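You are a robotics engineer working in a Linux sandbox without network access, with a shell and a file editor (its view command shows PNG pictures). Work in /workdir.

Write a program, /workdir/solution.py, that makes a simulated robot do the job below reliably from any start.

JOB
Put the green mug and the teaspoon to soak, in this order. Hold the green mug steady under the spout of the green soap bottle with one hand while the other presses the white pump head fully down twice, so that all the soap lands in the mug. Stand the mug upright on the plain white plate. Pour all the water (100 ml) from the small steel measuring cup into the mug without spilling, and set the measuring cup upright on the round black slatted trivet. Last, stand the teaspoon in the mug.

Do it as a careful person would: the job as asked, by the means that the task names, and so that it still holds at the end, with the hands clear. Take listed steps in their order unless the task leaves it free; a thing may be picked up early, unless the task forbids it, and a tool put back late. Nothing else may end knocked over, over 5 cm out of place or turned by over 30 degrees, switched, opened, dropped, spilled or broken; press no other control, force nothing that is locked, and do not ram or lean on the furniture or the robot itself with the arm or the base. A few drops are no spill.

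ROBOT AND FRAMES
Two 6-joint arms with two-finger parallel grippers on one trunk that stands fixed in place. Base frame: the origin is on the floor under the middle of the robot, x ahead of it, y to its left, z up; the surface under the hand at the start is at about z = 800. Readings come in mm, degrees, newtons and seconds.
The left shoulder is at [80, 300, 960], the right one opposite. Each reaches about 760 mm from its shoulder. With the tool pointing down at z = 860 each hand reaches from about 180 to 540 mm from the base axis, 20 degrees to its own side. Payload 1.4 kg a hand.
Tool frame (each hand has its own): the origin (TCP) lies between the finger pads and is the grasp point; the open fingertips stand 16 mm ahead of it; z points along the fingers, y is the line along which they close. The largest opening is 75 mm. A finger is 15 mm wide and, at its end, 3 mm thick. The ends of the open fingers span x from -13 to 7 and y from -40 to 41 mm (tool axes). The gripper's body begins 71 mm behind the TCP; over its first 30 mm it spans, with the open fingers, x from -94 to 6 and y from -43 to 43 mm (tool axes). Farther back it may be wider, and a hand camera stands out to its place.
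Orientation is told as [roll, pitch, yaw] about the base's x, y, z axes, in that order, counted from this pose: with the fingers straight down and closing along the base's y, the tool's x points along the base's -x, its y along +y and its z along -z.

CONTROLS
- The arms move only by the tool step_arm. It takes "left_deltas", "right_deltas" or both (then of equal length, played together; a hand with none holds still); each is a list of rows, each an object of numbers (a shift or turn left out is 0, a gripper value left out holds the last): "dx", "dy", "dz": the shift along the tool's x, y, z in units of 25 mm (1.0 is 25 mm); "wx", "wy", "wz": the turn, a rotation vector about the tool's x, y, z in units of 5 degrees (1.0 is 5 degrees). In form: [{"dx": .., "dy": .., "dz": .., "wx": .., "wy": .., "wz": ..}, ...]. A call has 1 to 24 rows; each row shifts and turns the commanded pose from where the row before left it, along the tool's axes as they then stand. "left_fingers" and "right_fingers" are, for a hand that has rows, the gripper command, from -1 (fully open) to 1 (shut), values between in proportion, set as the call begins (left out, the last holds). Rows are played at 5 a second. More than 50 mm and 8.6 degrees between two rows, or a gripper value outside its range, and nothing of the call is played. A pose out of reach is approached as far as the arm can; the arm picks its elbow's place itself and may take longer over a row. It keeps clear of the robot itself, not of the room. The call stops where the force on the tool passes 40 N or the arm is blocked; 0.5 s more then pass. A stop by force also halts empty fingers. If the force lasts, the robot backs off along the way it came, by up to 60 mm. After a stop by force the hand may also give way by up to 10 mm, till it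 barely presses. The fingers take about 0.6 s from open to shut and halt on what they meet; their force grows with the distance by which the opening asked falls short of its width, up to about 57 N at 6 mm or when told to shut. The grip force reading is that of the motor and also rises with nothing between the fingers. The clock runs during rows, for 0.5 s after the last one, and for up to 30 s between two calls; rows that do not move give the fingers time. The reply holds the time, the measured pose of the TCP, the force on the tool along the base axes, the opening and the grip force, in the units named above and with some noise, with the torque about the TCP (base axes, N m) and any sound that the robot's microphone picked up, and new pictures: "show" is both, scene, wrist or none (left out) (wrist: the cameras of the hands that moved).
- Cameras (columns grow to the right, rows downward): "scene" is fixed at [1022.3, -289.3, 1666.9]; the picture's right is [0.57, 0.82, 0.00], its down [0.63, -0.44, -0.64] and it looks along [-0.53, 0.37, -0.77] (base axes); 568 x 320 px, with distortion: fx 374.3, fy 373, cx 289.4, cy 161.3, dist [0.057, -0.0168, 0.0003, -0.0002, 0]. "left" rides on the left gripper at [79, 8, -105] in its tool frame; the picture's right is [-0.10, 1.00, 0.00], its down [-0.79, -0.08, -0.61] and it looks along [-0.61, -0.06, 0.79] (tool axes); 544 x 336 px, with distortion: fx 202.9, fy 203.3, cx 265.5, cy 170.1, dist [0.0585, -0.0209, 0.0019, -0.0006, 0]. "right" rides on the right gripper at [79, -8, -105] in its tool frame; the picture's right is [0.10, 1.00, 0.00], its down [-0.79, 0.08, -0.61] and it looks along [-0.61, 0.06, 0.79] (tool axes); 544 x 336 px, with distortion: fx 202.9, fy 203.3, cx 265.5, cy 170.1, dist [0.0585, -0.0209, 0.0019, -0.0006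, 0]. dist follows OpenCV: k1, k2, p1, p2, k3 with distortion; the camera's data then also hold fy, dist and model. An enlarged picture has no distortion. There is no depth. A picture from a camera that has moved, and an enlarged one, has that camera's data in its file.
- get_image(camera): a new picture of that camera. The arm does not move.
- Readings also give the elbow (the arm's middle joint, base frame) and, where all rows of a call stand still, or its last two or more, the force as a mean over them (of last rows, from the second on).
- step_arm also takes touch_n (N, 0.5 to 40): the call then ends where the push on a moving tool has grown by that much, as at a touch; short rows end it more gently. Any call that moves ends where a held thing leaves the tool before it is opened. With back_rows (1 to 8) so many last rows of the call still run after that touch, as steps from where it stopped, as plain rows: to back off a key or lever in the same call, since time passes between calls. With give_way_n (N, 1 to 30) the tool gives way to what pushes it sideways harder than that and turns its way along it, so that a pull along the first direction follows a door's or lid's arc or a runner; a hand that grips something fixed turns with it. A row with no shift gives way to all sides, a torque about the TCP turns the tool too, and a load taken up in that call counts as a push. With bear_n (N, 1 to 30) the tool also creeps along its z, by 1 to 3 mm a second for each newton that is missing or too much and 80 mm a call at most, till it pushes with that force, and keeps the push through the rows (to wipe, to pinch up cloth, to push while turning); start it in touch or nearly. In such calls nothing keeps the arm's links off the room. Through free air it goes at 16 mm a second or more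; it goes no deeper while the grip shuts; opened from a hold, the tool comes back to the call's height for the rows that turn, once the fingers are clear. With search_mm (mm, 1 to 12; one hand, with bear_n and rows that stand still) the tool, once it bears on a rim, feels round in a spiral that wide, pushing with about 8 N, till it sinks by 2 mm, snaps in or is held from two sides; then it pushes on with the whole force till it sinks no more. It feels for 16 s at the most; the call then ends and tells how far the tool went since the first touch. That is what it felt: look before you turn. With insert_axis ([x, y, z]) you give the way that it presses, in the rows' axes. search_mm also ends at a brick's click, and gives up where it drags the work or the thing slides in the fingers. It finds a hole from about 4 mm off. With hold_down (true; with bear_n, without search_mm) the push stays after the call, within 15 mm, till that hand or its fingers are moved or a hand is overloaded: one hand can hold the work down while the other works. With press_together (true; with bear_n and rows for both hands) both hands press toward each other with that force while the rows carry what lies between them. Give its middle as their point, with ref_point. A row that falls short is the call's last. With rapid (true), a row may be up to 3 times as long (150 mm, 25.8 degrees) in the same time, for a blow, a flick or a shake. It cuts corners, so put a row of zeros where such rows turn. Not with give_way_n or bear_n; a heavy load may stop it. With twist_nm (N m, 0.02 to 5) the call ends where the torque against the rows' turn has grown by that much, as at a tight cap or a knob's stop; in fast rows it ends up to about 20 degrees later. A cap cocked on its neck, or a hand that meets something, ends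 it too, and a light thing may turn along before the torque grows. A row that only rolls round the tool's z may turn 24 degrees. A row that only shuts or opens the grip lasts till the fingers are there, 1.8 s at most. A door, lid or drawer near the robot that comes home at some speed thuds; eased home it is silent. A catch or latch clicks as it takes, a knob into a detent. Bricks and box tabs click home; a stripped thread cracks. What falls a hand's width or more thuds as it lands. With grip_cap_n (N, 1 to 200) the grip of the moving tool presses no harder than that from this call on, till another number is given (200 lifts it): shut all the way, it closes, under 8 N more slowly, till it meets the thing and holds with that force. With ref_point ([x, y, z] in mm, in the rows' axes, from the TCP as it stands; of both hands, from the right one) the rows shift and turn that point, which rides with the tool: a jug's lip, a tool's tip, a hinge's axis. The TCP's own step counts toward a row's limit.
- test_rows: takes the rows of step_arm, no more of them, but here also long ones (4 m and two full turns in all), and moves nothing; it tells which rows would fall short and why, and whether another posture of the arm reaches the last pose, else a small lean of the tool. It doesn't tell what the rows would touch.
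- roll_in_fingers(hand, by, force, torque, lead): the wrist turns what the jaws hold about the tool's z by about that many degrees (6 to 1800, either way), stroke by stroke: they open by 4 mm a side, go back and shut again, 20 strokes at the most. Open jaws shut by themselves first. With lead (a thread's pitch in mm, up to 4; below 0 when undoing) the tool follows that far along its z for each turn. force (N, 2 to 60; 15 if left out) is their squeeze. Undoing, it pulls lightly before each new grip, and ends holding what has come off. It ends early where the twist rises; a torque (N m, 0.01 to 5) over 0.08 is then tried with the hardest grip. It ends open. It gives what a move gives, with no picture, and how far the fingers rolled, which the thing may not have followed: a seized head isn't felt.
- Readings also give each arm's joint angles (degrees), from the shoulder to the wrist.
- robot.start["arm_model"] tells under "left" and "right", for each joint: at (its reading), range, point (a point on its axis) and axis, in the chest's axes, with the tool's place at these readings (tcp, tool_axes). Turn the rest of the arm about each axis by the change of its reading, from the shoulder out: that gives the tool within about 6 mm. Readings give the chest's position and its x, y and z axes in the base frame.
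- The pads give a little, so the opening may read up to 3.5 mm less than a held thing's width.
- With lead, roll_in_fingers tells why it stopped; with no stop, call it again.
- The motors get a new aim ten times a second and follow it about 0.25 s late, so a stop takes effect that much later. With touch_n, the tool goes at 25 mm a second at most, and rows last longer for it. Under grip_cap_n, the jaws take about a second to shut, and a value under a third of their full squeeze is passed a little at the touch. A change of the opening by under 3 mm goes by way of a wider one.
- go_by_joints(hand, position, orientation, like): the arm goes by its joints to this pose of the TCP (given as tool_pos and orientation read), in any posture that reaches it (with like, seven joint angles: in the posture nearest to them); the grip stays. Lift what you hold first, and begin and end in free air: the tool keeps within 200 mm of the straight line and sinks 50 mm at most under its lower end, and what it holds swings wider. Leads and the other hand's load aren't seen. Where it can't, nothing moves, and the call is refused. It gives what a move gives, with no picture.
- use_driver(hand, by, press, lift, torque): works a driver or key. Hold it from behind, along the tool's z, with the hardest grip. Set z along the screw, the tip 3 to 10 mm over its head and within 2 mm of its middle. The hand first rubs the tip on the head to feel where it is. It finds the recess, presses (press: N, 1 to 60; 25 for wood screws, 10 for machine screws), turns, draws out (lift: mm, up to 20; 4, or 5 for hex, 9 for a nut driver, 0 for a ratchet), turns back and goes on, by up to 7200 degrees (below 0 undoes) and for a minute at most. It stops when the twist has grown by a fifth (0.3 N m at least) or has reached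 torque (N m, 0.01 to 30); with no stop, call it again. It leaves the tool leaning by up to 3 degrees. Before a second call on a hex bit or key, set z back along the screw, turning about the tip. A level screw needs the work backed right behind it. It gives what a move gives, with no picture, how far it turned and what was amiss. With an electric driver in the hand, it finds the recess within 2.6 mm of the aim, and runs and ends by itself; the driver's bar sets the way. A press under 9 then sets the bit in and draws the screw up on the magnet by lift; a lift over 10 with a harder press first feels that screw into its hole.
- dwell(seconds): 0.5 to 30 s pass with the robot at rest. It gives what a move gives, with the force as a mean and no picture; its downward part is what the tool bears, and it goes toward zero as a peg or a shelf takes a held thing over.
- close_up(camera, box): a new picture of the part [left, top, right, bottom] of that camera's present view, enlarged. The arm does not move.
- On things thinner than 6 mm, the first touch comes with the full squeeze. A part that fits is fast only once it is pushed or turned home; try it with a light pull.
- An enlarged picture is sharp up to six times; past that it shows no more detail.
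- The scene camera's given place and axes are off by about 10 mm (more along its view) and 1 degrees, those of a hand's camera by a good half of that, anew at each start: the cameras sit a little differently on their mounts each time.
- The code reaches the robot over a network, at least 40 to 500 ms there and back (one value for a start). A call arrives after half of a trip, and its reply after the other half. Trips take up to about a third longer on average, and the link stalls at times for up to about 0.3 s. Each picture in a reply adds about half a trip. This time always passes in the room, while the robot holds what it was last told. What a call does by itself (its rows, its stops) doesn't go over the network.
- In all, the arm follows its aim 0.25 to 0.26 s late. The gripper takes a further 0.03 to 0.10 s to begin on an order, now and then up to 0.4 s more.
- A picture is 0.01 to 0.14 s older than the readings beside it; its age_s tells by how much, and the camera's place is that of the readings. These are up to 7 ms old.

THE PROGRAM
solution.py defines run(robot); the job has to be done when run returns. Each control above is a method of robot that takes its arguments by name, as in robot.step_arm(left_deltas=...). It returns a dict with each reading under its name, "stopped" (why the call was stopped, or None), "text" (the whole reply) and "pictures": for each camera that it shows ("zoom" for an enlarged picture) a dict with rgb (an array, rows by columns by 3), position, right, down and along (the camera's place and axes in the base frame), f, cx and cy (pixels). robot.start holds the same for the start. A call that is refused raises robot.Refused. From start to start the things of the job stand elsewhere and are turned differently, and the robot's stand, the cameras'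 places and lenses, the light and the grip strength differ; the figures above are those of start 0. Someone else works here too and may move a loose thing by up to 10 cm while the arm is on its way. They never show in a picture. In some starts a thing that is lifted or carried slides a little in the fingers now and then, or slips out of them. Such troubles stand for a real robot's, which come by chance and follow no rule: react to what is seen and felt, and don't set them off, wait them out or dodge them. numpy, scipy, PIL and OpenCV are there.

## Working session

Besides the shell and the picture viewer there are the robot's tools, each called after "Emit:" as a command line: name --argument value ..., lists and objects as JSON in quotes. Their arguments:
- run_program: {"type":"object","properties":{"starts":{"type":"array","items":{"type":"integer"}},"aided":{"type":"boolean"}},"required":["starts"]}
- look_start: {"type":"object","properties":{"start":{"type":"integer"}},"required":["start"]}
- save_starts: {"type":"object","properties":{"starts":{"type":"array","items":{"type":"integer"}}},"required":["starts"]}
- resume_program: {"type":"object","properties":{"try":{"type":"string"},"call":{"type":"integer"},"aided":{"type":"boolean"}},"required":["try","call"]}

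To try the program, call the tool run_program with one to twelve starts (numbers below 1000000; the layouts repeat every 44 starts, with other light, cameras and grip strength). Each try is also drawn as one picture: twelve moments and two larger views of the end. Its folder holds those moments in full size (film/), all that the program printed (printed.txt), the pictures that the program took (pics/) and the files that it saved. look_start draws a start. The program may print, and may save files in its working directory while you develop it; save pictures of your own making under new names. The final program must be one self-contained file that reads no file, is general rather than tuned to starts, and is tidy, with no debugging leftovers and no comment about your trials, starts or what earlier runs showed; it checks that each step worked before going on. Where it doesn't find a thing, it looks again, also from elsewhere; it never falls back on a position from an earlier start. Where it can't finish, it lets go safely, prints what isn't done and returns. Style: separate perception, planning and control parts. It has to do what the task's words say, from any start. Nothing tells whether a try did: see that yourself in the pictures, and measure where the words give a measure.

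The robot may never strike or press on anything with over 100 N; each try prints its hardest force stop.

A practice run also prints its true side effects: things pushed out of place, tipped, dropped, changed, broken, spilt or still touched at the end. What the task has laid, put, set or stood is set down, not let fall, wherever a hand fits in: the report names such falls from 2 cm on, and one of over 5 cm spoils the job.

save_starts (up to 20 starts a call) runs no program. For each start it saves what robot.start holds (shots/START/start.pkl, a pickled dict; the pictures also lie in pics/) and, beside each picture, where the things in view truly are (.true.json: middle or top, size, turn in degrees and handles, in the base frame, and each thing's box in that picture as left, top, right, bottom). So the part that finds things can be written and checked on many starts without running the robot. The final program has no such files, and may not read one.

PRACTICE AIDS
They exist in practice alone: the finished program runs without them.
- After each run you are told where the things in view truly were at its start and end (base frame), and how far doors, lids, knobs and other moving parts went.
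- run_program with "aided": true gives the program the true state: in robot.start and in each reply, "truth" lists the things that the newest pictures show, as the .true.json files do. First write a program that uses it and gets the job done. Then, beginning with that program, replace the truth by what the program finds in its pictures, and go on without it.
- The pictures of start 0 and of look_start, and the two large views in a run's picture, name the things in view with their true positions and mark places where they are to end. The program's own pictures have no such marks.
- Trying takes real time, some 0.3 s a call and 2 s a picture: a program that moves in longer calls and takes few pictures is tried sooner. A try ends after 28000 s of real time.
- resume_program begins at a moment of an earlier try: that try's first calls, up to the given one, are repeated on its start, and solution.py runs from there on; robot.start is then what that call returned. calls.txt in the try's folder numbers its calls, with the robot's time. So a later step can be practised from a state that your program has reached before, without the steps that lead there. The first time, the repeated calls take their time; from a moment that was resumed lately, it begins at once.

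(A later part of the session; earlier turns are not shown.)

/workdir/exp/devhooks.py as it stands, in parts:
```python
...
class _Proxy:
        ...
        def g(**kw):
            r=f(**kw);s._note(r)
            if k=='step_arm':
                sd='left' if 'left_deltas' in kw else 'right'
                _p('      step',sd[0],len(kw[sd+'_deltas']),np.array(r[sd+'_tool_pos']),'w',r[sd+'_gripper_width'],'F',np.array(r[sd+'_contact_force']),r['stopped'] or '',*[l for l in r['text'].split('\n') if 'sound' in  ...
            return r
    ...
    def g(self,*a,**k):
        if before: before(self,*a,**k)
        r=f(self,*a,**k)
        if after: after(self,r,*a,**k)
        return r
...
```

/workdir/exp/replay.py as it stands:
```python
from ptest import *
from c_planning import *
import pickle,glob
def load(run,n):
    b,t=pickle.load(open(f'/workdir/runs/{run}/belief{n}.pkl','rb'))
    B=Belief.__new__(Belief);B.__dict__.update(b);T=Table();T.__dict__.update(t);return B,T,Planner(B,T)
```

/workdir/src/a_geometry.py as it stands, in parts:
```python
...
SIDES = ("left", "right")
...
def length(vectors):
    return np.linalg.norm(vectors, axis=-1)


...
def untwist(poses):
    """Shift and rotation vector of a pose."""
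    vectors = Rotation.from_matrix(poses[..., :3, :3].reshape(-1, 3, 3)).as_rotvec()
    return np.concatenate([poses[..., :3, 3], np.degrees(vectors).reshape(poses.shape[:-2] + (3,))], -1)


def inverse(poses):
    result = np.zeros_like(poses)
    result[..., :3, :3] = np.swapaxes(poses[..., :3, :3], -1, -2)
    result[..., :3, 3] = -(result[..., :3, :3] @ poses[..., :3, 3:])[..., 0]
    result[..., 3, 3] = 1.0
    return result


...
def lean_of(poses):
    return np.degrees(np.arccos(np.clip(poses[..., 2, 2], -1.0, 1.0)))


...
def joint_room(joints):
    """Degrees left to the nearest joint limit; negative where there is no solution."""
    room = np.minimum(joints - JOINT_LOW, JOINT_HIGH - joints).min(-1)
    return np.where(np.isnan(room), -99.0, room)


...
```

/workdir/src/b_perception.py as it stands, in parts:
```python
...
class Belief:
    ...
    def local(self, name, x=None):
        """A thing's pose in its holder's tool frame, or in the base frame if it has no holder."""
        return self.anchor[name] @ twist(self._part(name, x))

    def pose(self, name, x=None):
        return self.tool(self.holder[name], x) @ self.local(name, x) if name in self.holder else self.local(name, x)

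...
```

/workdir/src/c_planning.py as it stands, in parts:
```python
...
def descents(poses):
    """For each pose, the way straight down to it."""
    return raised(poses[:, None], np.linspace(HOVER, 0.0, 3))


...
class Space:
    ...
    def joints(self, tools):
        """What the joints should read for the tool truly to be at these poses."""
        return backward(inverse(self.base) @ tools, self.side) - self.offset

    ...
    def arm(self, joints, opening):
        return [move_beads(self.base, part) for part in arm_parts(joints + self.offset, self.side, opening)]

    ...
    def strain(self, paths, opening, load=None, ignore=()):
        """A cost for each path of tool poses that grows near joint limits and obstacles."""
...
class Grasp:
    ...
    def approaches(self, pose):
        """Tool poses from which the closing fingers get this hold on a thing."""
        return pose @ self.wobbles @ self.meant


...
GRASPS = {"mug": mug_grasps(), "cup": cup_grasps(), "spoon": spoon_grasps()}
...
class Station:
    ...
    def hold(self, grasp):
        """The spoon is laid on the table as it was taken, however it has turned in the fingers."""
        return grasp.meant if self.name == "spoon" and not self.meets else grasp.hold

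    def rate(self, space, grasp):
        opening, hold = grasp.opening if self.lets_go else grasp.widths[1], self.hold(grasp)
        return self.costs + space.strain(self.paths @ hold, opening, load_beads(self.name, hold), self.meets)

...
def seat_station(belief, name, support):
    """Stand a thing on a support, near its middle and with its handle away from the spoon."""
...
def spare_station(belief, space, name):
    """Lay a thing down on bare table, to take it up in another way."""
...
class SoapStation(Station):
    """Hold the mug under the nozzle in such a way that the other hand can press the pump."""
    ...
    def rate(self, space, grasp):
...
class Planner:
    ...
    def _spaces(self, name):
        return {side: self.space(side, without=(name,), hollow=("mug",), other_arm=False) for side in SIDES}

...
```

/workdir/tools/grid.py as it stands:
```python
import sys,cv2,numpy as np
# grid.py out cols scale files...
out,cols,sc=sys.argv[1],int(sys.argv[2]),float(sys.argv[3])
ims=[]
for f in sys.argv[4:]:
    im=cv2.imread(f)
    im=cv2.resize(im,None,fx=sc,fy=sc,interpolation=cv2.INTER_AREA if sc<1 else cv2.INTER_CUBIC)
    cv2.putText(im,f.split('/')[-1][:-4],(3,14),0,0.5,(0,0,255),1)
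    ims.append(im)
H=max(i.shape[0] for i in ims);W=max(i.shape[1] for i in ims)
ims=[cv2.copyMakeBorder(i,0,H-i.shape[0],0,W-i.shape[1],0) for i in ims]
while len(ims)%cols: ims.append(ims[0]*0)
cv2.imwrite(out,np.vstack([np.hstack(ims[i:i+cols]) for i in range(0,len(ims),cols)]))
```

```bash
cd /workdir && for r in 35 42 71 79 60; do echo "== $r"; grep -E "PICK|tilt [1-9]|MOVED" runs/033_start$r/log.txt | grep -v on_pump | sed -E 's/ +/ /g' | cut -c1-140 | head -14; done; cd exp; cat > t54.py <<'E'
from replay import *
for run,n,name in (('033_start35',21,'mug'),('033_start71',41,'mug'),('033_start79',52,'mug'),('033_start60',65,'cup')):
    B,T,P=load(run,n);side=B.holder[name];hold=inverse(B.local(name))
    print(run,side,hold[:3,3].round(1),'tilt',round(180-lean_of(hold)),min((round(float(length(untwist(inverse(g.meant)@hold))),1),i,untwist(inverse(g.meant)@hold).round(0).tolist()) for i,g in enumerate(GRASPS[name])))
    sp=P._spaces(name)[side];st=spare_station(B,sp,name);print(' spots',len(st.paths))
    j=sp.joints(st.paths@hold);room=joint_room(j).min(1);ok=room>1;print(' reach',ok.sum())
    parts=sp.arm(j[ok][:,-1],44);print(' lowest',[round(float((p[...,2]-p[...,3]).min(1).max()-800),1) for p in parts])
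E
python3 t54.py
```

```text
== 35
 94.8 PICK mug right 1 [21.4 21.4 21.7] [-0. 0. -0.]
 113.2 check right {'mug': True} | mug err[ 1 -2 -3] y0 tilt 24/25
 127.4 check right {'mug': True} | mug err[1 2 0] y0 tilt 1/2
== 42
 134.7 PICK mug right 42 [11.2 11.2 11.5] [ 0. -0. 0.]
 158.1 MOVED mug [-3. 0. 1.] 3.0
 163.8 check right {'mug': True} | mug err[ 0 -2 1] y0 tilt 2/2
 180.3 check right {'mug': True} | mug err[-2 -1 0] y0 tilt 1/1
 219.0 PICK mug right 2 [ 7.6 9.8 10.6] [ 0. -0. -0.]
 249.4 check right {'mug': True} | mug err[-2 -3 0] y0 tilt 1/1
 268.9 check right {'mug': True, 'bottle': None} | mug err[-2 -5 0] y0 tilt 3/4 | bottle err[ 0 -4 0] y0 tilt 0/0
 289.3 check left {'mug': True, 'bottle': True} | mug err[-1 -3 1] y0 tilt 2/2 | bottle err[ 0 -4 0] y0 tilt 0/0
 297.5 check left {'mug': True, 'bottle': True} | mug err[-1 -3 1] y0 tilt 2/2 | bottle err[ 0 -4 0] y0 tilt 0/0
 306.7 check right {'mug': True, 'bottle': None} | mug err[-1 -3 2] y0 tilt 2/3 | bottle err[ 0 -4 0] y0 tilt 0/0
 323.7 check left {'mug': True, 'bottle': True} | mug err[ 0 -3 1] y0 tilt 8/10 | bottle err[ 0 -4 0] y0 tilt 0/0
 331.9 check left {'mug': True, 'bottle': True} | mug err[-1 -3 2] y0 tilt 9/10 | bottle err[ 0 -4 0] y0 tilt 0/0
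 340.3 check right {'mug': True, 'bottle': None} | mug err[-1 -3 1] y0 tilt 9/10 | bottle err[ 0 -4 0] y0 tilt 0/0
 345.9 check right {'mug': True, 'bottle': None} | mug err[-1 -4 1] y0 tilt 1/2 | bottle err[ 0 -4 0] y0 tilt 0/0
== 71
 92.8 PICK mug right 2 [3.7 4.9 6.1] [-0. -0. -0.]
 154.8 check right {'mug': True, 'bottle': None} | mug err[3 2 0] y0 tilt 1/1 | bottle err[4 3 0] y0 tilt 0/0
 170.4 check left {'mug': None, 'bottle': True} | mug err[3 3 0] y0 tilt 1/2 | bottle err[4 3 0] y0 tilt 0/0
 177.7 check left {'mug': None, 'bottle': None} | mug err[3 3 0] y0 tilt 1/2 | bottle err[4 3 0] y0 tilt 0/0
 184.3 check right {'mug': True, 'bottle': None} | mug err[7 6 2] y0 tilt 9/17 | bottle err[4 3 0] y0 tilt 0/0
 224.1 check right {'mug': True, 'plate': True} | mug err[ 2 4 -2] y0 tilt 15/17 | plate err[5 3 0] y0 tilt 0/0
== 79
 96.4 PICK mug right 1 [20.8 20.8 21.1] [-0. 0. -0.]
 115.3 check right {'mug': True} | mug err[ 0 -2 1] y0 tilt 1/1
 127.9 check right {'mug': True} | mug err[-1 2 0] y0 tilt 2/3
 169.3 PICK mug left 3 [17.7 17.9 20.8] [-0. -0. -0.]
 210.8 check left {'mug': True, 'bottle': True} | mug err[ 0 4 -1] y0 tilt 4/5 | bottle err[2 2 0] y0 tilt 0/0
== 60
 131.2 PICK mug right 58 [4. 4. 4.1] [ 0. -0. 0.]
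 161.2 check right {'mug': True} | mug err[1 1 3] y0 tilt 4/3
 178.0 check right {'mug': None, 'bottle': None} | mug err[1 1 1] y0 tilt 1/2 | bottle err[0 0 0] y0 tilt 0/0
 200.1 check left {'mug': None, 'bottle': None} | mug err[0 0 1] y0 tilt 1/1 | bottle err[0 0 0] y0 tilt 0/0
 210.7 check left {'mug': None, 'bottle': True} | mug err[-1 0 1] y0 tilt 1/1 | bottle err[0 0 0] y0 tilt 0/0
 221.0 check right {'mug': True, 'bottle': None} | mug err[1 1 4] y0 tilt 3/1 | bottle err[ 0 -1 0] y0 tilt 0/0
 240.2 check left {'mug': None, 'bottle': None} | mug err[1 0 3] y0 tilt 1/1 | bottle err[ 0 -1 0] y0 tilt 0/0
 250.3 check left {'mug': None, 'bottle': None} | mug err[0 0 3] y0 tilt 1/1 | bottle err[ 0 -1 0] y0 tilt 0/0
 257.2 check right {'mug': True, 'bottle': None} | mug err[0 0 3] y0 tilt 1/1 | bottle err[ 0 -1 0] y0 tilt 0/0
 309.5 check right {'mug': True, 'plate': None} | mug err[0 0 2] y0 tilt 3/4 | plate err[-1 -1 0] y0 tilt 0/0
 350.6 PICK cup right 5 [6.2 6.4 inf] [ 0. -0. 0.]
 378.0 check right {'cup': True} | cup err[3 0 5] y-2 tilt 7/10
 403.1 check right {'cup': True, 'mug': True} | cup err[ 9 7 15] y1 tilt 10/11 | mug err[0 1 1] y0 tilt 0/0
 420.0 check right {'cup': None, 'mug': True} | cup err[7 6 8] y0 tilt 21/22 | mug err[0 0 0] y0 tilt 0/0
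033_start35 right [56.8 -0.2 64.8] tilt 71 (12.2, 3, [-1.0, 0.0, 12.0, -0.0, -4.0, -0.0])
 spots 108
 reach 42
 lowest [54.5, 54.4, 82.2, 108.0, -0.2, 125.8, 339.1, 218.3, 177.3]
033_start71 right [54.5  0.5 67.2] tilt 85 (17.9, 4, [-3.0, -1.0, 15.0, 0.0, -9.0, 1.0])
 spots 108
 reach 34
 lowest [60.4, 59.5, 65.4, 86.4, -29.6, 85.3, 287.4, 184.3, 168.1]
033_start79 left [68.7  0.1 68.8] tilt 73 (3.6, 4, [-1.0, -0.0, 1.0, -0.0, 3.0, 0.0])
 spots 108
 reach 41
 lowest [59.0, 58.6, 83.3, 108.8, -1.0, 123.9, 341.4, 221.1, 178.2]
033_start60 right [88.7  1.5 45.1] tilt 74 (15.9, 6, [4.0, -1.0, 2.0, 0.0, -15.0, 1.0])
 spots 336
 reach 93
 lowest [35.9, 34.8, 57.4, 82.9, -27.9, 96.3, 337.4, 198.8, 178.1]
```

```bash
cd /workdir && cat > tools/droop.py <<'E'
import sys,re,glob
for d in sorted(sum((glob.glob('/workdir/runs/'+a+'_start*') for a in sys.argv[1:]),[])):
    out=[];name=None
    for l in open(d+'/log.txt'):
        m=re.search(r'PICK (\w+) (\w+) (\d+)',l)
        if m:
            name=m[1]
            if name!='spoon': out.append('| %s %s%s:'%(name,m[2][0],m[3]));last=None
        m=re.search(r'\| %s err\[[^\]]*\] y-?\d+ tilt (\d+)/(\d+)'%name,l)
        if m and name!='spoon' and m[2]!=last: out.append(m[2]);last=m[2]
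    print(d.split('/')[-1][:3],d.split('start')[-1],*out)
E
python3 tools/droop.py 030 031 033 | cut -c1-200
```

```text
030 44 | mug r41: 0 2 1 0 | cup l5: 0 3 24 10 0
030 45 | mug r1: 0 1 0 1 0 | cup r2: 0 4 1 22 7 1 0
030 46 | mug r44: 0 1 0 | mug r2: 0 1 2 1 0 | cup l3: 0 1 0 | cup r4: 0 3 1 23 3 1 0 | cup l4: 0 3 0
030 49 | mug r60: 0 1 0 | mug l2: 0 1 2 1 0
030 50 | mug l1: 0 1 2 1 0 | cup l6: 0 6 | cup l7: 0 1 0 | cup l4: 0 1 21 2 1 0
030 51 | mug r73: 0 2 0 1 0 | cup l7: 0 | cup l7: 0 12
030 52 | mug r0: 0 1 2 0 | cup r4: 0 1 0 1 22 1 0
030 53 | mug r0: 0 1 0 | cup r4: 0 2 1 22 0 1 0
030 54 | mug r29: 0 1 4 2 0 | cup l7: 0 2 9 2 0 | cup l4: 0 2 21 3 1 0
030 55 | mug r72: 0 2 0 1 2 1 0 | cup l8: 0 4 1 0 | cup r3: 0 1 7 4 21 0 2 0
030 56 | mug r61: 0 2 0 1 0 | cup l7: 0 8 2 1 0 | cup r4: 0 1 3 2 22 2 1 0
030 57 | mug r52: 0 2 1 0 | cup r7: 0 1 0 1 0 | cup r4: 0 1 21 1 0
031 49 | mug r60: 0 1 0 1 0 | mug l2: 0 1 2 1 0 | mug r32: 0 2 1 0 | cup r4: 0 2 21 2 1 0
031 51 | mug r73: 0 2 0 1 2 1 0 | cup l7: 0 2 1 0 | cup l5: 0 1 0 24 7 4 0
031 52 | mug r0: 0 | mug r1: 0 1 2 1 0 | cup r5: 0 1 22 0 2 0
031 54
031 58 | mug r1: 0 1 0 1 0 | cup r4: 0 1 22 0 1 0
031 59 | mug l73: 0 1 3 0 7 6 3 2 0 | cup l4: 0 5 6 1 21 5 2 0
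031 60 | mug r57: 0 4 1 2 3 1 0 | cup r5: 0 1 22 4 1 0
031 61 | mug l73: 0 2 3 1 2 0 | cup l4: 0 1 0 1 21 1 2 0
031 62 | mug r0: 0 2 1 0 1 0 | cup r4: 0 1 23 1 0
031 63 | mug l2: 0 32
031 64 | mug r33: 0 1 0 | cup l3: 0 1 0 | cup r4: 0 1 22 1 0
031 65 | mug l1: 0 5 2 0 1 0 | cup l5: 0 1 20 2 1 0
033 27 | mug r2: 0 2 1 0 | cup r4: 0 5 1 22 11 4 0 | cup l5: 0 3 2 0
033 35 | mug r1: 0 25 2
033 4 | mug r2: 0 1 0 1 0 | cup r4: 0 1 0 22 3 1 0 | cup l4: 0 1 2 0
033 42 | mug r42: 0 2 1 2 0 | mug r2: 0 1 4 1 2 3 10 2 1
033 48 | mug r2: 0 1 0 | cup r4: 0 1 4 3 21 2 0 | cup l4: 0 1 4 2 0
033 49
033 51 | mug r74: 0 2 1 2 1 3 1 0 | cup l7: 0 1 | cup l5: 0 1 22 3 1 0
033 54 | mug r22: 0 1 2 1 2 1 0 | cup l8: 0 1 6 0 | cup l4: 0 1 2 20 7 1 0
033 60 | mug r58: 0 3 2 1 4 0 | cup r5: 0 10 11 1 22
033 63 | mug r14: 0 2 0 2 1 0 1 0 | cup l7: 0 1 0 1 | cup l4: 0 5 1 26 16 9 0
033 71 | mug r2: 0 1 2 17
033 79 | mug r1: 0 1 3 0 | mug l3: 0 1 5 1
```

```bash
cd /workdir/exp; cat > t55.py <<'E'
from replay import *
B,T,P=load('033_start49',9)
name='mug';spaces=P._spaces(name);pose=B.pose(name)
for side in SIDES:
    print(side,[(i,round(float(c),1)) for i,g in enumerate(GRASPS[name]) for c in [spaces[side].strain(descents(g.approaches(pose)),g.opening).min()] if np.isfinite(c)])
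S=SoapStation(P);print({s:len(S.presses[s]) for s in SIDES})
for side in SIDES:
    print(side,'soap',[(i,round(float(c),1)) for i,g in enumerate(GRASPS[name]) for c in [S.rate(spaces[side],g).min()] if np.isfinite(c)])
sp=spare_station(B,spaces['left'],name);print(len(sp.paths),np.unique(sp.paths[:,-1,:2,3].round(),axis=0))
for side in SIDES:
    print(side,'spare',[(i,int(np.isfinite(sp.rate(spaces[side],g)).sum())) for i,g in enumerate(GRASPS[name][:8])])
st=seat_station(B,'mug','plate')
for side in SIDES:
    print(side,'plate',[(i,round(float(c),1)) for i,g in enumerate(GRASPS[name]) for c in [st.rate(spaces[side],g).min()] if np.isfinite(c)][:10])
E
python3 t55.py; cd ..; python3 tools/grid.py view/g.png 2 1.3 runs/033_start49/pics/000_scene.png runs/033_start49/table.png
```

```text
left [(38, 0.7), (74, 0.7)]
right [(15, 0.7), (16, 3.2), (27, 5.2), (35, 1.9), (36, 0.0), (37, 0.0), (38, 0.6), (43, 0.0), (44, 0.0), (45, 0.0), (51, 0.0), (52, 0.0), (53, 0.0), (54, 0.0), (59, 0.0), (60, 0.0), (61, 0.0), (62, 0.0), (67, 0.0), (68, 0.2), (69, 2.2), (70, 3.0), (71, 2.8), (72, 1.3), (75, 0.2), (76, 1.1), (77, 3.6)]
{'left': 0, 'right': 70}
left soap []
right soap []
108 [[ 355. -175.]
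 [ 420. -150.]
 [ 435.  -95.]
 [ 440.   75.]
 [ 480.  -55.]
 [ 490. -110.]
 [ 495.    0.]
 [ 495.   60.]
 [ 550.   50.]]
left spare [(0, 24), (1, 24), (2, 23), (3, 24), (4, 0), (5, 4), (6, 6), (7, 9)]
right spare [(0, 27), (1, 28), (2, 23), (3, 21), (4, 0), (5, 14), (6, 24), (7, 26)]
left plate []
right plate [(0, 0.0), (1, 0.0), (2, 0.0), (3, 0.6), (5, 0.0), (6, 0.0), (7, 0.0), (8, 0.0), (9, 0.0), (10, 0.0)]
```

View /workdir/view/g.png

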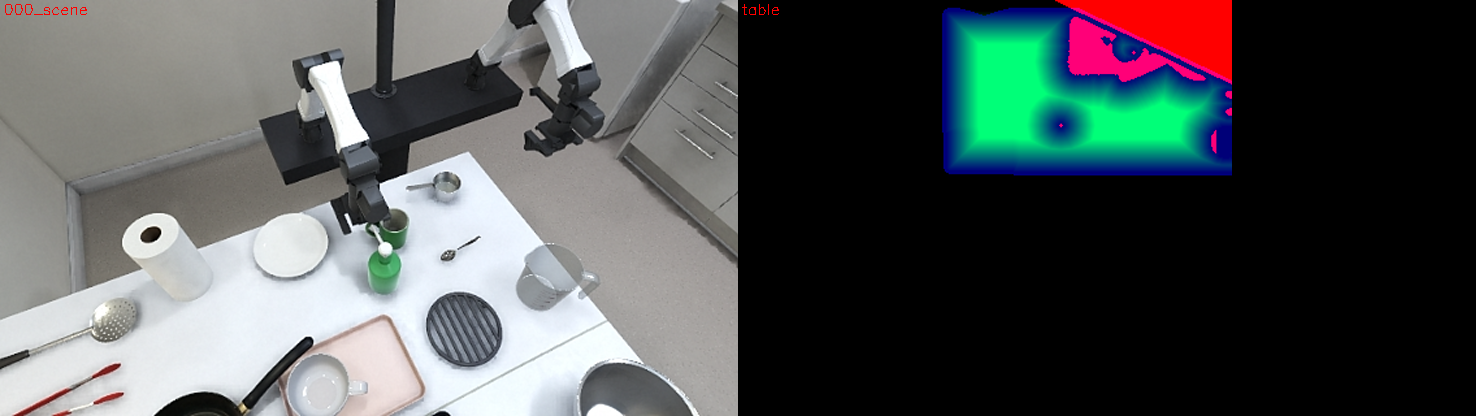

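```bash
cd /workdir && sed -n 1,420p src/b_perception.py
```

```text
from a_models import *  # dev-only

# ======================================================================================
# PERCEPTION: outlines of the things, matched to pictures and fused in one belief
# ======================================================================================

# A mark is a point of a thing with what a picture should show there. Its columns: point (3),
# tangent (3), radius of the tube whose outline it lies on (signed), cue, weight.
EDGE, GREEN, NOT_GREEN, DARK, PLAIN, BUSY = range(6)


def marks(points, count, radius=0.0, cue=EDGE, weight=1.0):
    """Marks along a line; with a radius, along both outlines of a tube round it."""
    cuts = spaced(points, 2 * count + 1)
    tangents = np.diff(cuts[::2], axis=0)
    rows = np.c_[cuts[1::2], tangents / length(tangents)[:, None]]
    return np.vstack([np.c_[rows, np.tile([offset, cue, weight], (count, 1))] for offset in {radius, -radius}])


def upright(bottom, top):
    return [(0, 0, bottom), (0, 0, top)]


def both_sides(points, count, **options):
    return [marks(np.asarray(points) * [1, sign, 1], count, **options) for sign in (1, -1)]


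CUP_HANDLE_SIDE = np.array([(43, 7.3, 50.4), (85, 8.3, 50.4), (114, 9.8, 50.2), (122, 7.6, 50.3), (125.5, 2, 50.3)])
SPOON_BOWL_SIDE = np.array([(-23, 0, 9), (-21, 5.4, 9), (-14, 11, 8.5), (-4, 14, 8.4), (5, 14.6, 8.3), (13, 13, 8.4), (21.5, 6, 8.7)])

# For each thing: the marks that look alike from every side, and those that tell how it is turned.
MARKS = {
    "mug": ([marks(arc(37.4, 94.6), 28), marks(arc(37, 1.7), 20, weight=0.7), marks(upright(8, 90), 7, 38.4),
             *[marks(arc(35.5, z), 12, cue=GREEN) for z in (20, 47, 75)], marks(arc(18, 95), 6, cue=NOT_GREEN, weight=2)],
            [marks(MUG_HANDLE, 10, 5.7), marks(MUG_HANDLE[1:-1], 8, cue=GREEN, weight=1.5)]),
    "cup": ([marks(arc(38.8, 52), 32), marks(upright(8, 48), 3, 36.8, weight=0.4), marks(arc(36.4, 0.5), 16, weight=0.3),
             marks(arc(20, 52), 6, cue=NOT_GREEN), marks(upright(15, 35), 3, 55, PLAIN, 0.4)],
            both_sides(CUP_HANDLE_SIDE, 10)),
    "spoon": ([marks(arc(6, 8), 5, cue=BUSY), marks(arc(42, 0), 8, cue=PLAIN, weight=0.5)],
              [*both_sides(SPOON_BOWL_SIDE, 10), marks(SPOON_HANDLE[:4], 6, 1.7), marks(SPOON_HANDLE[3:], 6, 2.9),
               marks(SPOON_HANDLE[1:], 5, 17, PLAIN, 0.5), marks([(130, -9, 3), (130, 9, 3)], 2, cue=PLAIN)]),
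    "bottle": ([marks(upright(8, 96), 8, 39.3), marks(arc(38.4, 1), 20, weight=0.7), marks(arc(39.2, 100.5), 16, weight=0.3),
                marks(upright(120, 131), 2, 15.5), marks(arc(15, 175.5), 10, weight=0.5),
                *[marks(arc(r, z), 8, cue=GREEN) for r, z in ((36.5, 17), (36.5, 90), (24, 109), (10, 124))],
                marks(arc(7, 176), 4, cue=NOT_GREEN)],
               [marks([(17, 0, 167.8), (72, 0, 167.8)], 7, 3.0, weight=0.8), marks([(20, 0, 168), (70, 0, 168)], 4, cue=NOT_GREEN),
                *[marks(arc(40, z, -50, 50), 5, weight=0.7) for z in (29.5, 80)],
                *both_sides([(24.6, 31.5, 33), (24.6, 31.5, 75)], 3, weight=0.7),
                *[marks(arc(39, z, -42, 42), 5, cue=NOT_GREEN) for z in (40, 68)], marks(arc(36.5, 54, 70, 290), 12, cue=GREEN)]),
    "plate": ([marks(arc(99.4, 19.2), 48), marks(arc(68, 19), 12, cue=PLAIN), marks(arc(30, 19), 5, cue=PLAIN)], []),
    "trivet": ([marks(arc(90.3, 16), 48), marks(arc(85, 18), 24, cue=DARK), marks(arc(25, 17), 8, cue=NOT_GREEN)], []),
    "roll": ([marks(arc(55.6, 230), 24), marks(arc(20, 229.5), 12), marks(upright(10, 225), 10, 55.5), marks(arc(55.7, 0), 16),
              marks(upright(40, 150), 5, 25, PLAIN)], []),
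    "jug": ([marks(arc(60, 145), 28), marks(upright(10, 70), 4, 52), marks(upright(70, 135), 4, 56.5),
             marks(arc(50, 1), 20), marks(arc(30, 100), 6, cue=NOT_GREEN)], []),
}
CORES = {"mug": (35.0, 4.0, 92.0), "cup": (35.0, 4.0, 49.0), "bottle": (36.0, 4.0, 97.0)}


@dataclass
class Outline:
    marks: np.ndarray
    core: tuple = None

    @classmethod
    def of(cls, name, body=True, turned=True, on_table=True):
        rows = np.vstack(MARKS[name][0] * body + MARKS[name][1] * turned).astype(np.float32)
        return cls(rows if on_table else rows[rows[:, 7] != PLAIN], CORES.get(name))

    @classmethod
    def of_fingers(cls, opening):
        outer = np.array([(6, 3.1, 12), (6, 5, 0), (6, 8.4, -15), (6, 14.9, -30), (6, 21.2, -45), (6, 24.2, -54)])
        inner = np.array([(-7, 0.2, 14), (-20, 0.7, 2), (-35, 1.8, -14), (-48, 2.6, -29)])
        apart = [0, opening / 2.0, 0]
        return cls(np.vstack(both_sides(outer + apart, 12) + both_sides(inner + apart, 9)).astype(np.float32))

    def behind_core(self, points, rays):
        """Which points the thing's own body hides."""
        if self.core is None:
            return np.zeros(points.shape[:-1], bool)
        radius, bottom, top = self.core
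        x, y, z = np.moveaxis(points, -1, 0)
        dx, dy, dz = np.moveaxis(rays, -1, 0)
        a, b = dx * dx + dy * dy + 1e-6, x * dx + y * dy
        root = np.sqrt(np.maximum(b * b - a * (x * x + y * y - radius ** 2), 0.0))
        dz = np.where(dz == 0, 1e-6, dz)
        low, high = (bottom - z) / dz, (top - z) / dz
        enter = np.maximum(np.maximum((-b - root) / a, np.minimum(low, high)), 0.0)
        return enter < np.minimum((-b + root) / a, np.maximum(low, high))


def camera_pose(picture):
    pose = shift(picture["position"])
    axes = np.stack([picture[axis] for axis in ("right", "down", "along")], -1)
    pose[:3, :3] = Rotation.from_matrix(axes).as_matrix()
    return pose


def pinhole(picture, f, centre, size):
    """The picture as a plain pinhole camera would have taken it, and where it has content."""
    lens = np.array([[picture["f"], 0, picture["cx"]], [0, picture.get("fy", picture["f"]), picture["cy"]], [0, 0, 1]])
    plain = np.array([[f, 0, centre[0]], [0, f, centre[1]], [0, 0, 1]])
    u, v = cv2.initUndistortRectifyMap(lens, np.asarray(picture.get("dist", np.zeros(5))), None, plain, size, cv2.CV_32FC1)
    height, width = picture["rgb"].shape[:2]
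    inset = np.minimum(np.minimum(u, width - 1 - u), np.minimum(v, height - 1 - v))
    return cv2.remap(picture["rgb"], u, v, cv2.INTER_LINEAR, borderMode=cv2.BORDER_REPLICATE), np.maximum(inset, 0.0)


def ramp(values, low, high):
    return np.clip((values - low) / (high - low), 0.0, 1.0)


class View:
    """Pictures from one place, joined and turned into maps of the cues."""

    def __init__(self, camera, pictures):
        self.camera, self.f = camera, float(pictures[0]["f"])
        corners = np.array([(np.array([(0, 0), p["rgb"].shape[1::-1]]) - (p["cx"], p["cy"])) * self.f / p["f"] for p in pictures])
        self.centre = -corners[:, 0].min(0)
        self.size = tuple(int(n) for n in corners[:, 1].max(0) + self.centre)
        total, share = np.zeros(self.size[::-1] + (3,), np.float32), np.zeros(self.size[::-1], np.float32)
        for picture in pictures:
            rgb, inset = pinhole(picture, self.f, self.centre, self.size)
            total += rgb * (inset + 1e-4)[..., None]
            share += inset + 1e-4
        self.rgb = (total / share[..., None]).astype(np.uint8)
        self.blank = share < 2.5
        self.cover = np.where(self.blank, 0, np.inf).astype(np.float32)
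        self._find_cues()

    def _find_cues(self):
        smooth = cv2.GaussianBlur(self.rgb.astype(np.float32), (0, 0), 0.9)
        gx, gy = (cv2.Sobel(smooth, cv2.CV_32F, *order, scale=0.125) for order in ((1, 0), (0, 1)))
        power, doubled = cv2.cartToPolar((gx * gx - gy * gy).mean(-1), 2.0 * (gx * gy).mean(-1))
        slope = np.sqrt(power)
        grain = float(np.clip(np.percentile(slope[::3, ::3], 35), 0.35, 1.2))
        dx, dy = (np.int16(50.0 * part) for part in cv2.polarToCart(slope, doubled / 2.0))
        ridge = cv2.Canny(dx, dy, 90.0 * grain, 140.0 * grain, L2gradient=True) > 0
        strength = (ridge * slope / (slope + 4.0 * grain)).astype(np.float32)
        self._edges, self._blurred = cv2.merge(cv2.polarToCart(strength, doubled)), (None, None)

        red, green, blue = cv2.split(smooth + 6.0)
        bright, dim = np.maximum(np.maximum(red, green), blue), np.minimum(np.minimum(red, green), blue)
        white = np.percentile(bright[::3, ::3], 92)
        greenness = ramp(1.0 - np.maximum(red, blue) / green, 0.08, 0.22)
        calm = 1.0 - ramp(cv2.blur(slope, (3, 3)), 2.0 + 2.0 * grain, 5.0 + 3.0 * grain)
        plain = calm * ramp(bright / white, 0.33, 0.48) * ramp(dim / bright, 0.7, 0.78)
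        cues = [np.ones_like(red), greenness, 1.0 - greenness, 1.0 - ramp(bright / white, 0.6, 0.8), plain, 1.0 - calm]
        self.cues = np.stack([np.uint8(255.0 * cue) for cue in cues], -1)

    def edges(self, blur):
        """Thin edges as vectors of twice their normal's angle, spread over some pixels."""
        blur = 1.5 ** round(np.log(blur) / np.log(1.5))
        if self._blurred[0] != blur:
            self._blurred = blur, cv2.GaussianBlur(self._edges, (0, 0), blur) * np.float32(2.5 * blur)
        return self._blurred[1]

    def pixels(self, points):
        """Pixels of points that are given in the camera's frame."""
        return points[..., :2] * (self.f / np.maximum(points[..., 2:], 10.0)) + self.centre.astype(points.dtype)

    def cells(self, pixels):
        u, v = (np.clip(pixels[..., i] + 0.5, 0, self.size[i] - 1).astype(np.int32) for i in (0, 1))
        return v, u

    def hide(self, parts):
        """Note the convex parts (in the camera's frame) that may stand before a thing."""
        self.cover.fill(np.inf)
        rim = direction(np.arange(0.0, 360.0, 45.0))
        for part in sorted(parts, key=lambda part: -part[:, 2].mean()):
            part = part[part[:, 2] > 15.0]
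            if len(part):
                points = (part[:, None, :3] + (part[:, None, 3:] + 2.0) * rim).reshape(-1, 3)
                hull = cv2.convexHull(np.int32(np.clip(self.pixels(points), -5000, 5000)))
                cv2.fillConvexPoly(self.cover, hull, float(part[:, 2].mean()))
        self.cover[self.blank] = 0.0

    def project(self, outline, poses):
        """Pixels, normals and depths of the marks, and which of them face the camera."""
        poses = poses.astype(np.float32) if len(poses) > 10 else poses
        points, tangents, radii = outline.marks[:, :3], outline.marks[:, 3:6], outline.marks[:, 6:7]
        rays = inverse(poses)[:, None, :3, 3] - points
        across = np.cross(tangents, rays)
        distance = np.sqrt((across * across).sum(-1, keepdims=True)) + 1e-6
        across /= distance
        sine = np.clip(radii / distance, -0.9, 0.9)
        normals = np.sqrt(1.0 - sine * sine) * across + sine * np.cross(across, tangents)
        points = points + radii * normals
        rotations = np.swapaxes(poses[:, :3, :3], 1, 2)
        inside = points @ rotations + poses[:, None, :3, 3]
        normals = (normals @ rotations)[..., :2]
        normals /= np.sqrt((normals * normals).sum(-1, keepdims=True)) + 1e-9
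        return self.pixels(inside), normals, inside[..., 2], ~outline.behind_core(points, rays)

    def strength(self, cells, normals, blur):
        """How strong an edge with these normals lies at these cells; negative for one that crosses."""
        field, (x, y) = self.edges(blur)[cells], np.moveaxis(normals, -1, 0)
        return np.clip(field[..., 0] * (x * x - y * y) + field[..., 1] * 2.0 * x * y, -0.5, 0.8)

    def judge(self, outline, poses, blur):
        """For each pose: how well what is seen of the thing fits (about 0 to 1), and how much is seen."""
        cue, weights = outline.marks[:, 7].astype(int), outline.marks[:, 8]
        fits, shares = [], []
        for chunk in np.array_split(poses, 1 + len(poses) * len(cue) // 100000):
            pixels, normals, depths, facing = self.project(outline, chunk)
            cells = self.cells(pixels)
            seen = weights * (facing & (self.cover[cells] > np.maximum(depths, 0.0)) & (depths > 20.0))
            edge, colour = seen * (cue == EDGE), seen * (cue != EDGE)
            fit = (edge * self.strength(cells, normals, blur)).sum(1) / (0.8 * edge.sum(1) + 1.0)
            fits.append(fit - (colour * (1.0 - self.cues[cells + (cue,)] / np.float32(255))).sum(1) / (colour.sum(1) + 1.0))
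            shares.append(seen.sum(1) / np.maximum((weights * facing).sum(1), 0.6 * weights.sum()))
        return np.concatenate(fits), np.concatenate(shares)


def evidence(fit, share):
    return share * (fit - 0.15)


@dataclass
class Match:
    """A thing's pose in one view, as a twist from the expected one."""
    step: np.ndarray
    information: np.ndarray
    fit: float
    share: float
    surprise: float


def normal_motion(view, outline, pose, step):
    """The marks at a pose, and how far each moves across its edge for each part of a twist."""
    pixels, normals, depths, facing = view.project(outline, pose @ twist(step + np.vstack([np.zeros(6), 0.01 * np.eye(6)])))
    seen = facing[0] & (view.cover[view.cells(pixels[0])] > np.maximum(depths[0], 0.0)) & (depths[0] > 20.0)
    seen &= outline.marks[:, 7] == EDGE
    jacobian = ((pixels[1:] - pixels[0]) * normals[0]).sum(-1).T / 0.01
    return pixels[0][seen], normals[0][seen], depths[0][seen], outline.marks[seen, 8], jacobian[seen]


def refine(view, outline, pose, prior, step):
    """Pull the outline onto the nearest edges."""
    offsets, information = np.arange(-8.0, 8.5, 0.5), np.zeros((6, 6))
    for width in (3.0, 2.5, 2.0, 1.6, 1.4, 1.4):
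        pixels, normals, depths, weights, jacobian = normal_motion(view, outline, pose, step)
        cells = view.cells(pixels[:, None] + offsets[:, None] * normals[:, None])
        pull = np.maximum(view.strength(cells, normals[:, None], 0.7), 0.0) ** 2 * np.exp(-0.5 * (offsets / width) ** 2)
        total = pull.sum(1) + 1e-9
        variance = (0.7 ** 2 + (0.7 * view.f / depths) ** 2) * max(1.0, len(pixels) / 16.0)
        weighted = jacobian.T * (weights * total / (total + 0.3) / variance)
        information = weighted @ jacobian
        step = step + np.linalg.solve(information + prior, weighted @ (pull @ offsets / total) - prior @ step)
    fit, share = view.judge(outline, (pose @ twist(step))[None], 1.5)
    return Match(step, information, float(fit[0]), float(share[0]), float(step @ prior @ step))


def match(view, outline, pose, spread, rng):
    """The best fit among the poses that a covariance round the expected one allows."""
    root, prior = np.linalg.cholesky(spread), np.linalg.inv(spread)
    jacobian = normal_motion(view, outline, pose, np.zeros(6))[-1]
    doubt = np.sqrt(((jacobian @ root) ** 2).sum(1).mean()) if len(jacobian) else 0.0
    best, scale = np.zeros((1, 6)), 1.3
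    while doubt * scale > 1.2:
        count = int(np.clip(60.0 * doubt * scale, 150, 1500))
        tries = np.vstack([best, best[np.arange(count) % len(best)] + scale * rng.standard_normal((count, 6))])
        merit = evidence(*view.judge(outline, pose @ twist(tries @ root.T), np.clip(doubt * scale / 3.5, 1.5, 6.0)))
        best, scale = tries[np.argsort(0.006 * (tries ** 2).sum(1) - merit)[:20]], 0.5 * scale
    found = [refine(view, outline, pose, prior, step) for step in np.vstack([np.zeros(6), best[:3] @ root.T])[:1 + 3 * (len(best) > 1)]]
    return max(found, key=lambda m: evidence(m.fit, m.share) - 0.006 * m.surprise)


class Belief:
    """A Kalman filter over the errors of cameras and arms and over the poses of the things.

    Each block of the state has six numbers. A thing's block is a twist from its anchor, which lies
    in the base frame or, while the thing is held, in the tool frame of its holder.
    """

    ARM_DOUBT = {"offset": [0.7, 0.7, 0.7, 3.5, 1.5, 1.5], "base": [15, 8, 10, 0.2, 0.2, 0.2],
                 "mount": [4.5, 4.5, 4.5, 0.5, 0.5, 0.5], "slack": [0.12, 0.15, 0.15, 0.25, 0.25, 0.25]}
    MATCH_FLOOR = np.diag(np.square([0.6, 0.6, 0.6, 0.6, 0.6, 1.0]))

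    def __init__(self, start):
        doubts = {"scene": [10, 10, 16, 1, 1, 1], **{name: np.ones(6) for name in SOLIDS},
                  **{(side, part): doubt for side in SIDES for part, doubt in self.ARM_DOUBT.items()}}
        self.block = {key: slice(6 * i, 6 * i + 6) for i, key in enumerate(doubts)}
        self.state = np.zeros(6 * len(doubts))
        self.spread = np.diag(np.square(np.concatenate(list(doubts.values()))))
        self.anchor, self.holder = {}, {}
        self.scene = camera_pose(start["pictures"]["scene"])
        self.joints = {side: read_joints(start, side) for side in SIDES}
        self.opening = {side: start[side + "_gripper_width"] for side in SIDES}
        self.mount = {}
        for side in SIDES:
            read = forward(self.joints[side], side)
            self.mount[side] = inverse(read) @ camera_pose(start["pictures"][side])
            self.tell(lambda x: self.tool(side, x)[..., :3, 3] - read[:3, 3], [6.0, 6.0, 6.0])

    def _part(self, key, x):
        return (self.state if x is None else x)[..., self.block[key]]

    def model_joints(self, side, x=None):
        """The angles at which the links truly stand."""
        return self.joints[side] + self._part((side, "offset"), x) + self._part((side, "slack"), x)

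    def base(self, side, x=None):
        return shift(arm_root(side)) @ twist(self._part((side, "base"), x)) @ shift(-arm_root(side))

    def tool(self, side, x=None):
        return self.base(side, x) @ forward(self.model_joints(side, x), side)

    def camera(self, camera, x=None):
        if camera == "scene":
            return self.scene @ twist(self._part("scene", x))
        return self.tool(camera, x) @ self.mount[camera] @ twist(self._part((camera, "mount"), x))

    def local(self, name, x=None):
        """A thing's pose in its holder's tool frame, or in the base frame if it has no holder."""
        return self.anchor[name] @ twist(self._part(name, x))

    def pose(self, name, x=None):
        return self.tool(self.holder[name], x) @ self.local(name, x) if name in self.holder else self.local(name, x)

    def parts(self, without=()):
        """The convex parts of the arms and of the things."""
        arms = [move_beads(self.base(side), part) for side in SIDES
                for part in arm_parts(self.model_joints(side), side, self.opening[side])]
        return arms + [move_beads(self.pose(name), part) for name in self.anchor if name not in without
                       for part in SOLIDS[name].parts()]

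    def _neighbours(self):
        return self.state + np.vstack([np.zeros_like(self.state), 0.01 * np.eye(len(self.state))])

    def linearise(self, function):
        """A pose that depends on the state, and how it twists as the state changes."""
        poses = function(self._neighbours())
        return poses[0], untwist(inverse(poses[0]) @ poses[1:]).T / 0.01

    def doubt(self, function):
        """The standard deviations of a pose that depends on the state."""
        jacobian = self.linearise(function)[1]
        return np.sqrt(np.diag(jacobian @ self.spread @ jacobian.T))

    def _update(self, jacobian, information, pull):
        cross = self.spread @ jacobian.T
        gain = cross @ np.linalg.inv(np.eye(len(pull)) + information @ jacobian @ cross)
        self.state = self.state + gain @ pull
        spread = self.spread - gain @ information @ cross.T
        self.spread = (spread + spread.T) / 2.0

    def tell(self, function, doubt):
        """Take in that a function of the state is zero, within these standard deviations."""
        values, information = function(self._neighbours()), np.diag(1.0 / np.square(doubt))
        self._update((values[1:] - values[0]).T / 0.01, information, -information @ values[0])

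    def absorb(self, jacobian, found):
        """Take in a match of the pose that has this jacobian."""
        pull = (np.linalg.inv(jacobian @ self.spread @ jacobian.T) + found.information) @ found.step
        damping = np.linalg.inv(np.eye(6) + found.information @ self.MATCH_FLOOR)
        self._update(jacobian, damping @ found.information, damping @ pull)

    def loosen(self, key, doubt):
        self.spread[self.block[key], self.block[key]] += np.diag(np.square(doubt))

    def shake(self, name, doubt):
        """A thing may have shifted: on the table, or (in the tool's axes) between the fingers."""
        change, local = np.eye(6), self.local(name)
        if name in self.holder:
            change = untwist(inverse(local) @ twist(0.01 * change) @ local).T / 0.01
        self.spread[self.block[name], self.block[name]] += change @ np.diag(np.square(doubt)) @ change.T

    def define(self, name, function, doubt, holder=None):
        """Give a thing a new pose, as a function of the state, with some more doubt."""
        self.anchor[name], jacobian = self.linearise(function)
        change = np.eye(len(self.state))
        change[self.block[name]] = jacobian
        self.spread = change @ self.spread @ change.T
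        self.state[self.block[name]] = 0.0
        self.loosen(name, doubt)
        self.holder.pop(name, None)
        if holder:
            self.holder[name] = holder

    def place(self, name, pose, doubt, holder=None):
        self.define(name, lambda x: np.tile(pose, (len(x), 1, 1)), doubt, holder)

    def hold(self, name, side, pose, doubt):
        """A hand holds a thing; its pose and the doubt are in the tool's frame."""
        self.place(name, pose, np.full(6, 0.3), side)
        self.shake(name, doubt)

    def forget(self, name):
        self.anchor.pop(name, None)
        self.holder.pop(name, None)

    def read(self, reply):
        for side in SIDES:
            self.arm_moved(side, read_joints(reply, side), reply[side + "_gripper_width"])

    def arm_moved(self, side, joints, opening):
        """The play in an arm's joints changes as it moves."""
        block, moved = self.block[side, "slack"], np.abs(joints - self.joints[side]).max()
        keep = np.exp(-moved / 40.0) * (1.0 - 0.1 * min(moved, 1.0))
        self.state[block] *= keep
        self.spread[block] *= keep
        self.spread[:, block] *= keep
        self.loosen((side, "slack"), np.sqrt(1.0 - keep ** 2) * np.array(self.ARM_DOUBT["slack"]))
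        self.joints[side], self.opening[side] = joints, opening


def shoulder_distance(spots):
    return np.min([length(spots - arm_root(side)[:2]) for side in SIDES], axis=0)


def peaks(spots, merit, apart, count):
    """The best spots that lie some way from each other."""
    order, chosen = np.argsort(-merit), []
    while len(order) and len(chosen) < count:
        chosen.append(order[0])
        order = order[length(spots[order] - spots[order[0]]) > apart]
    return chosen
```

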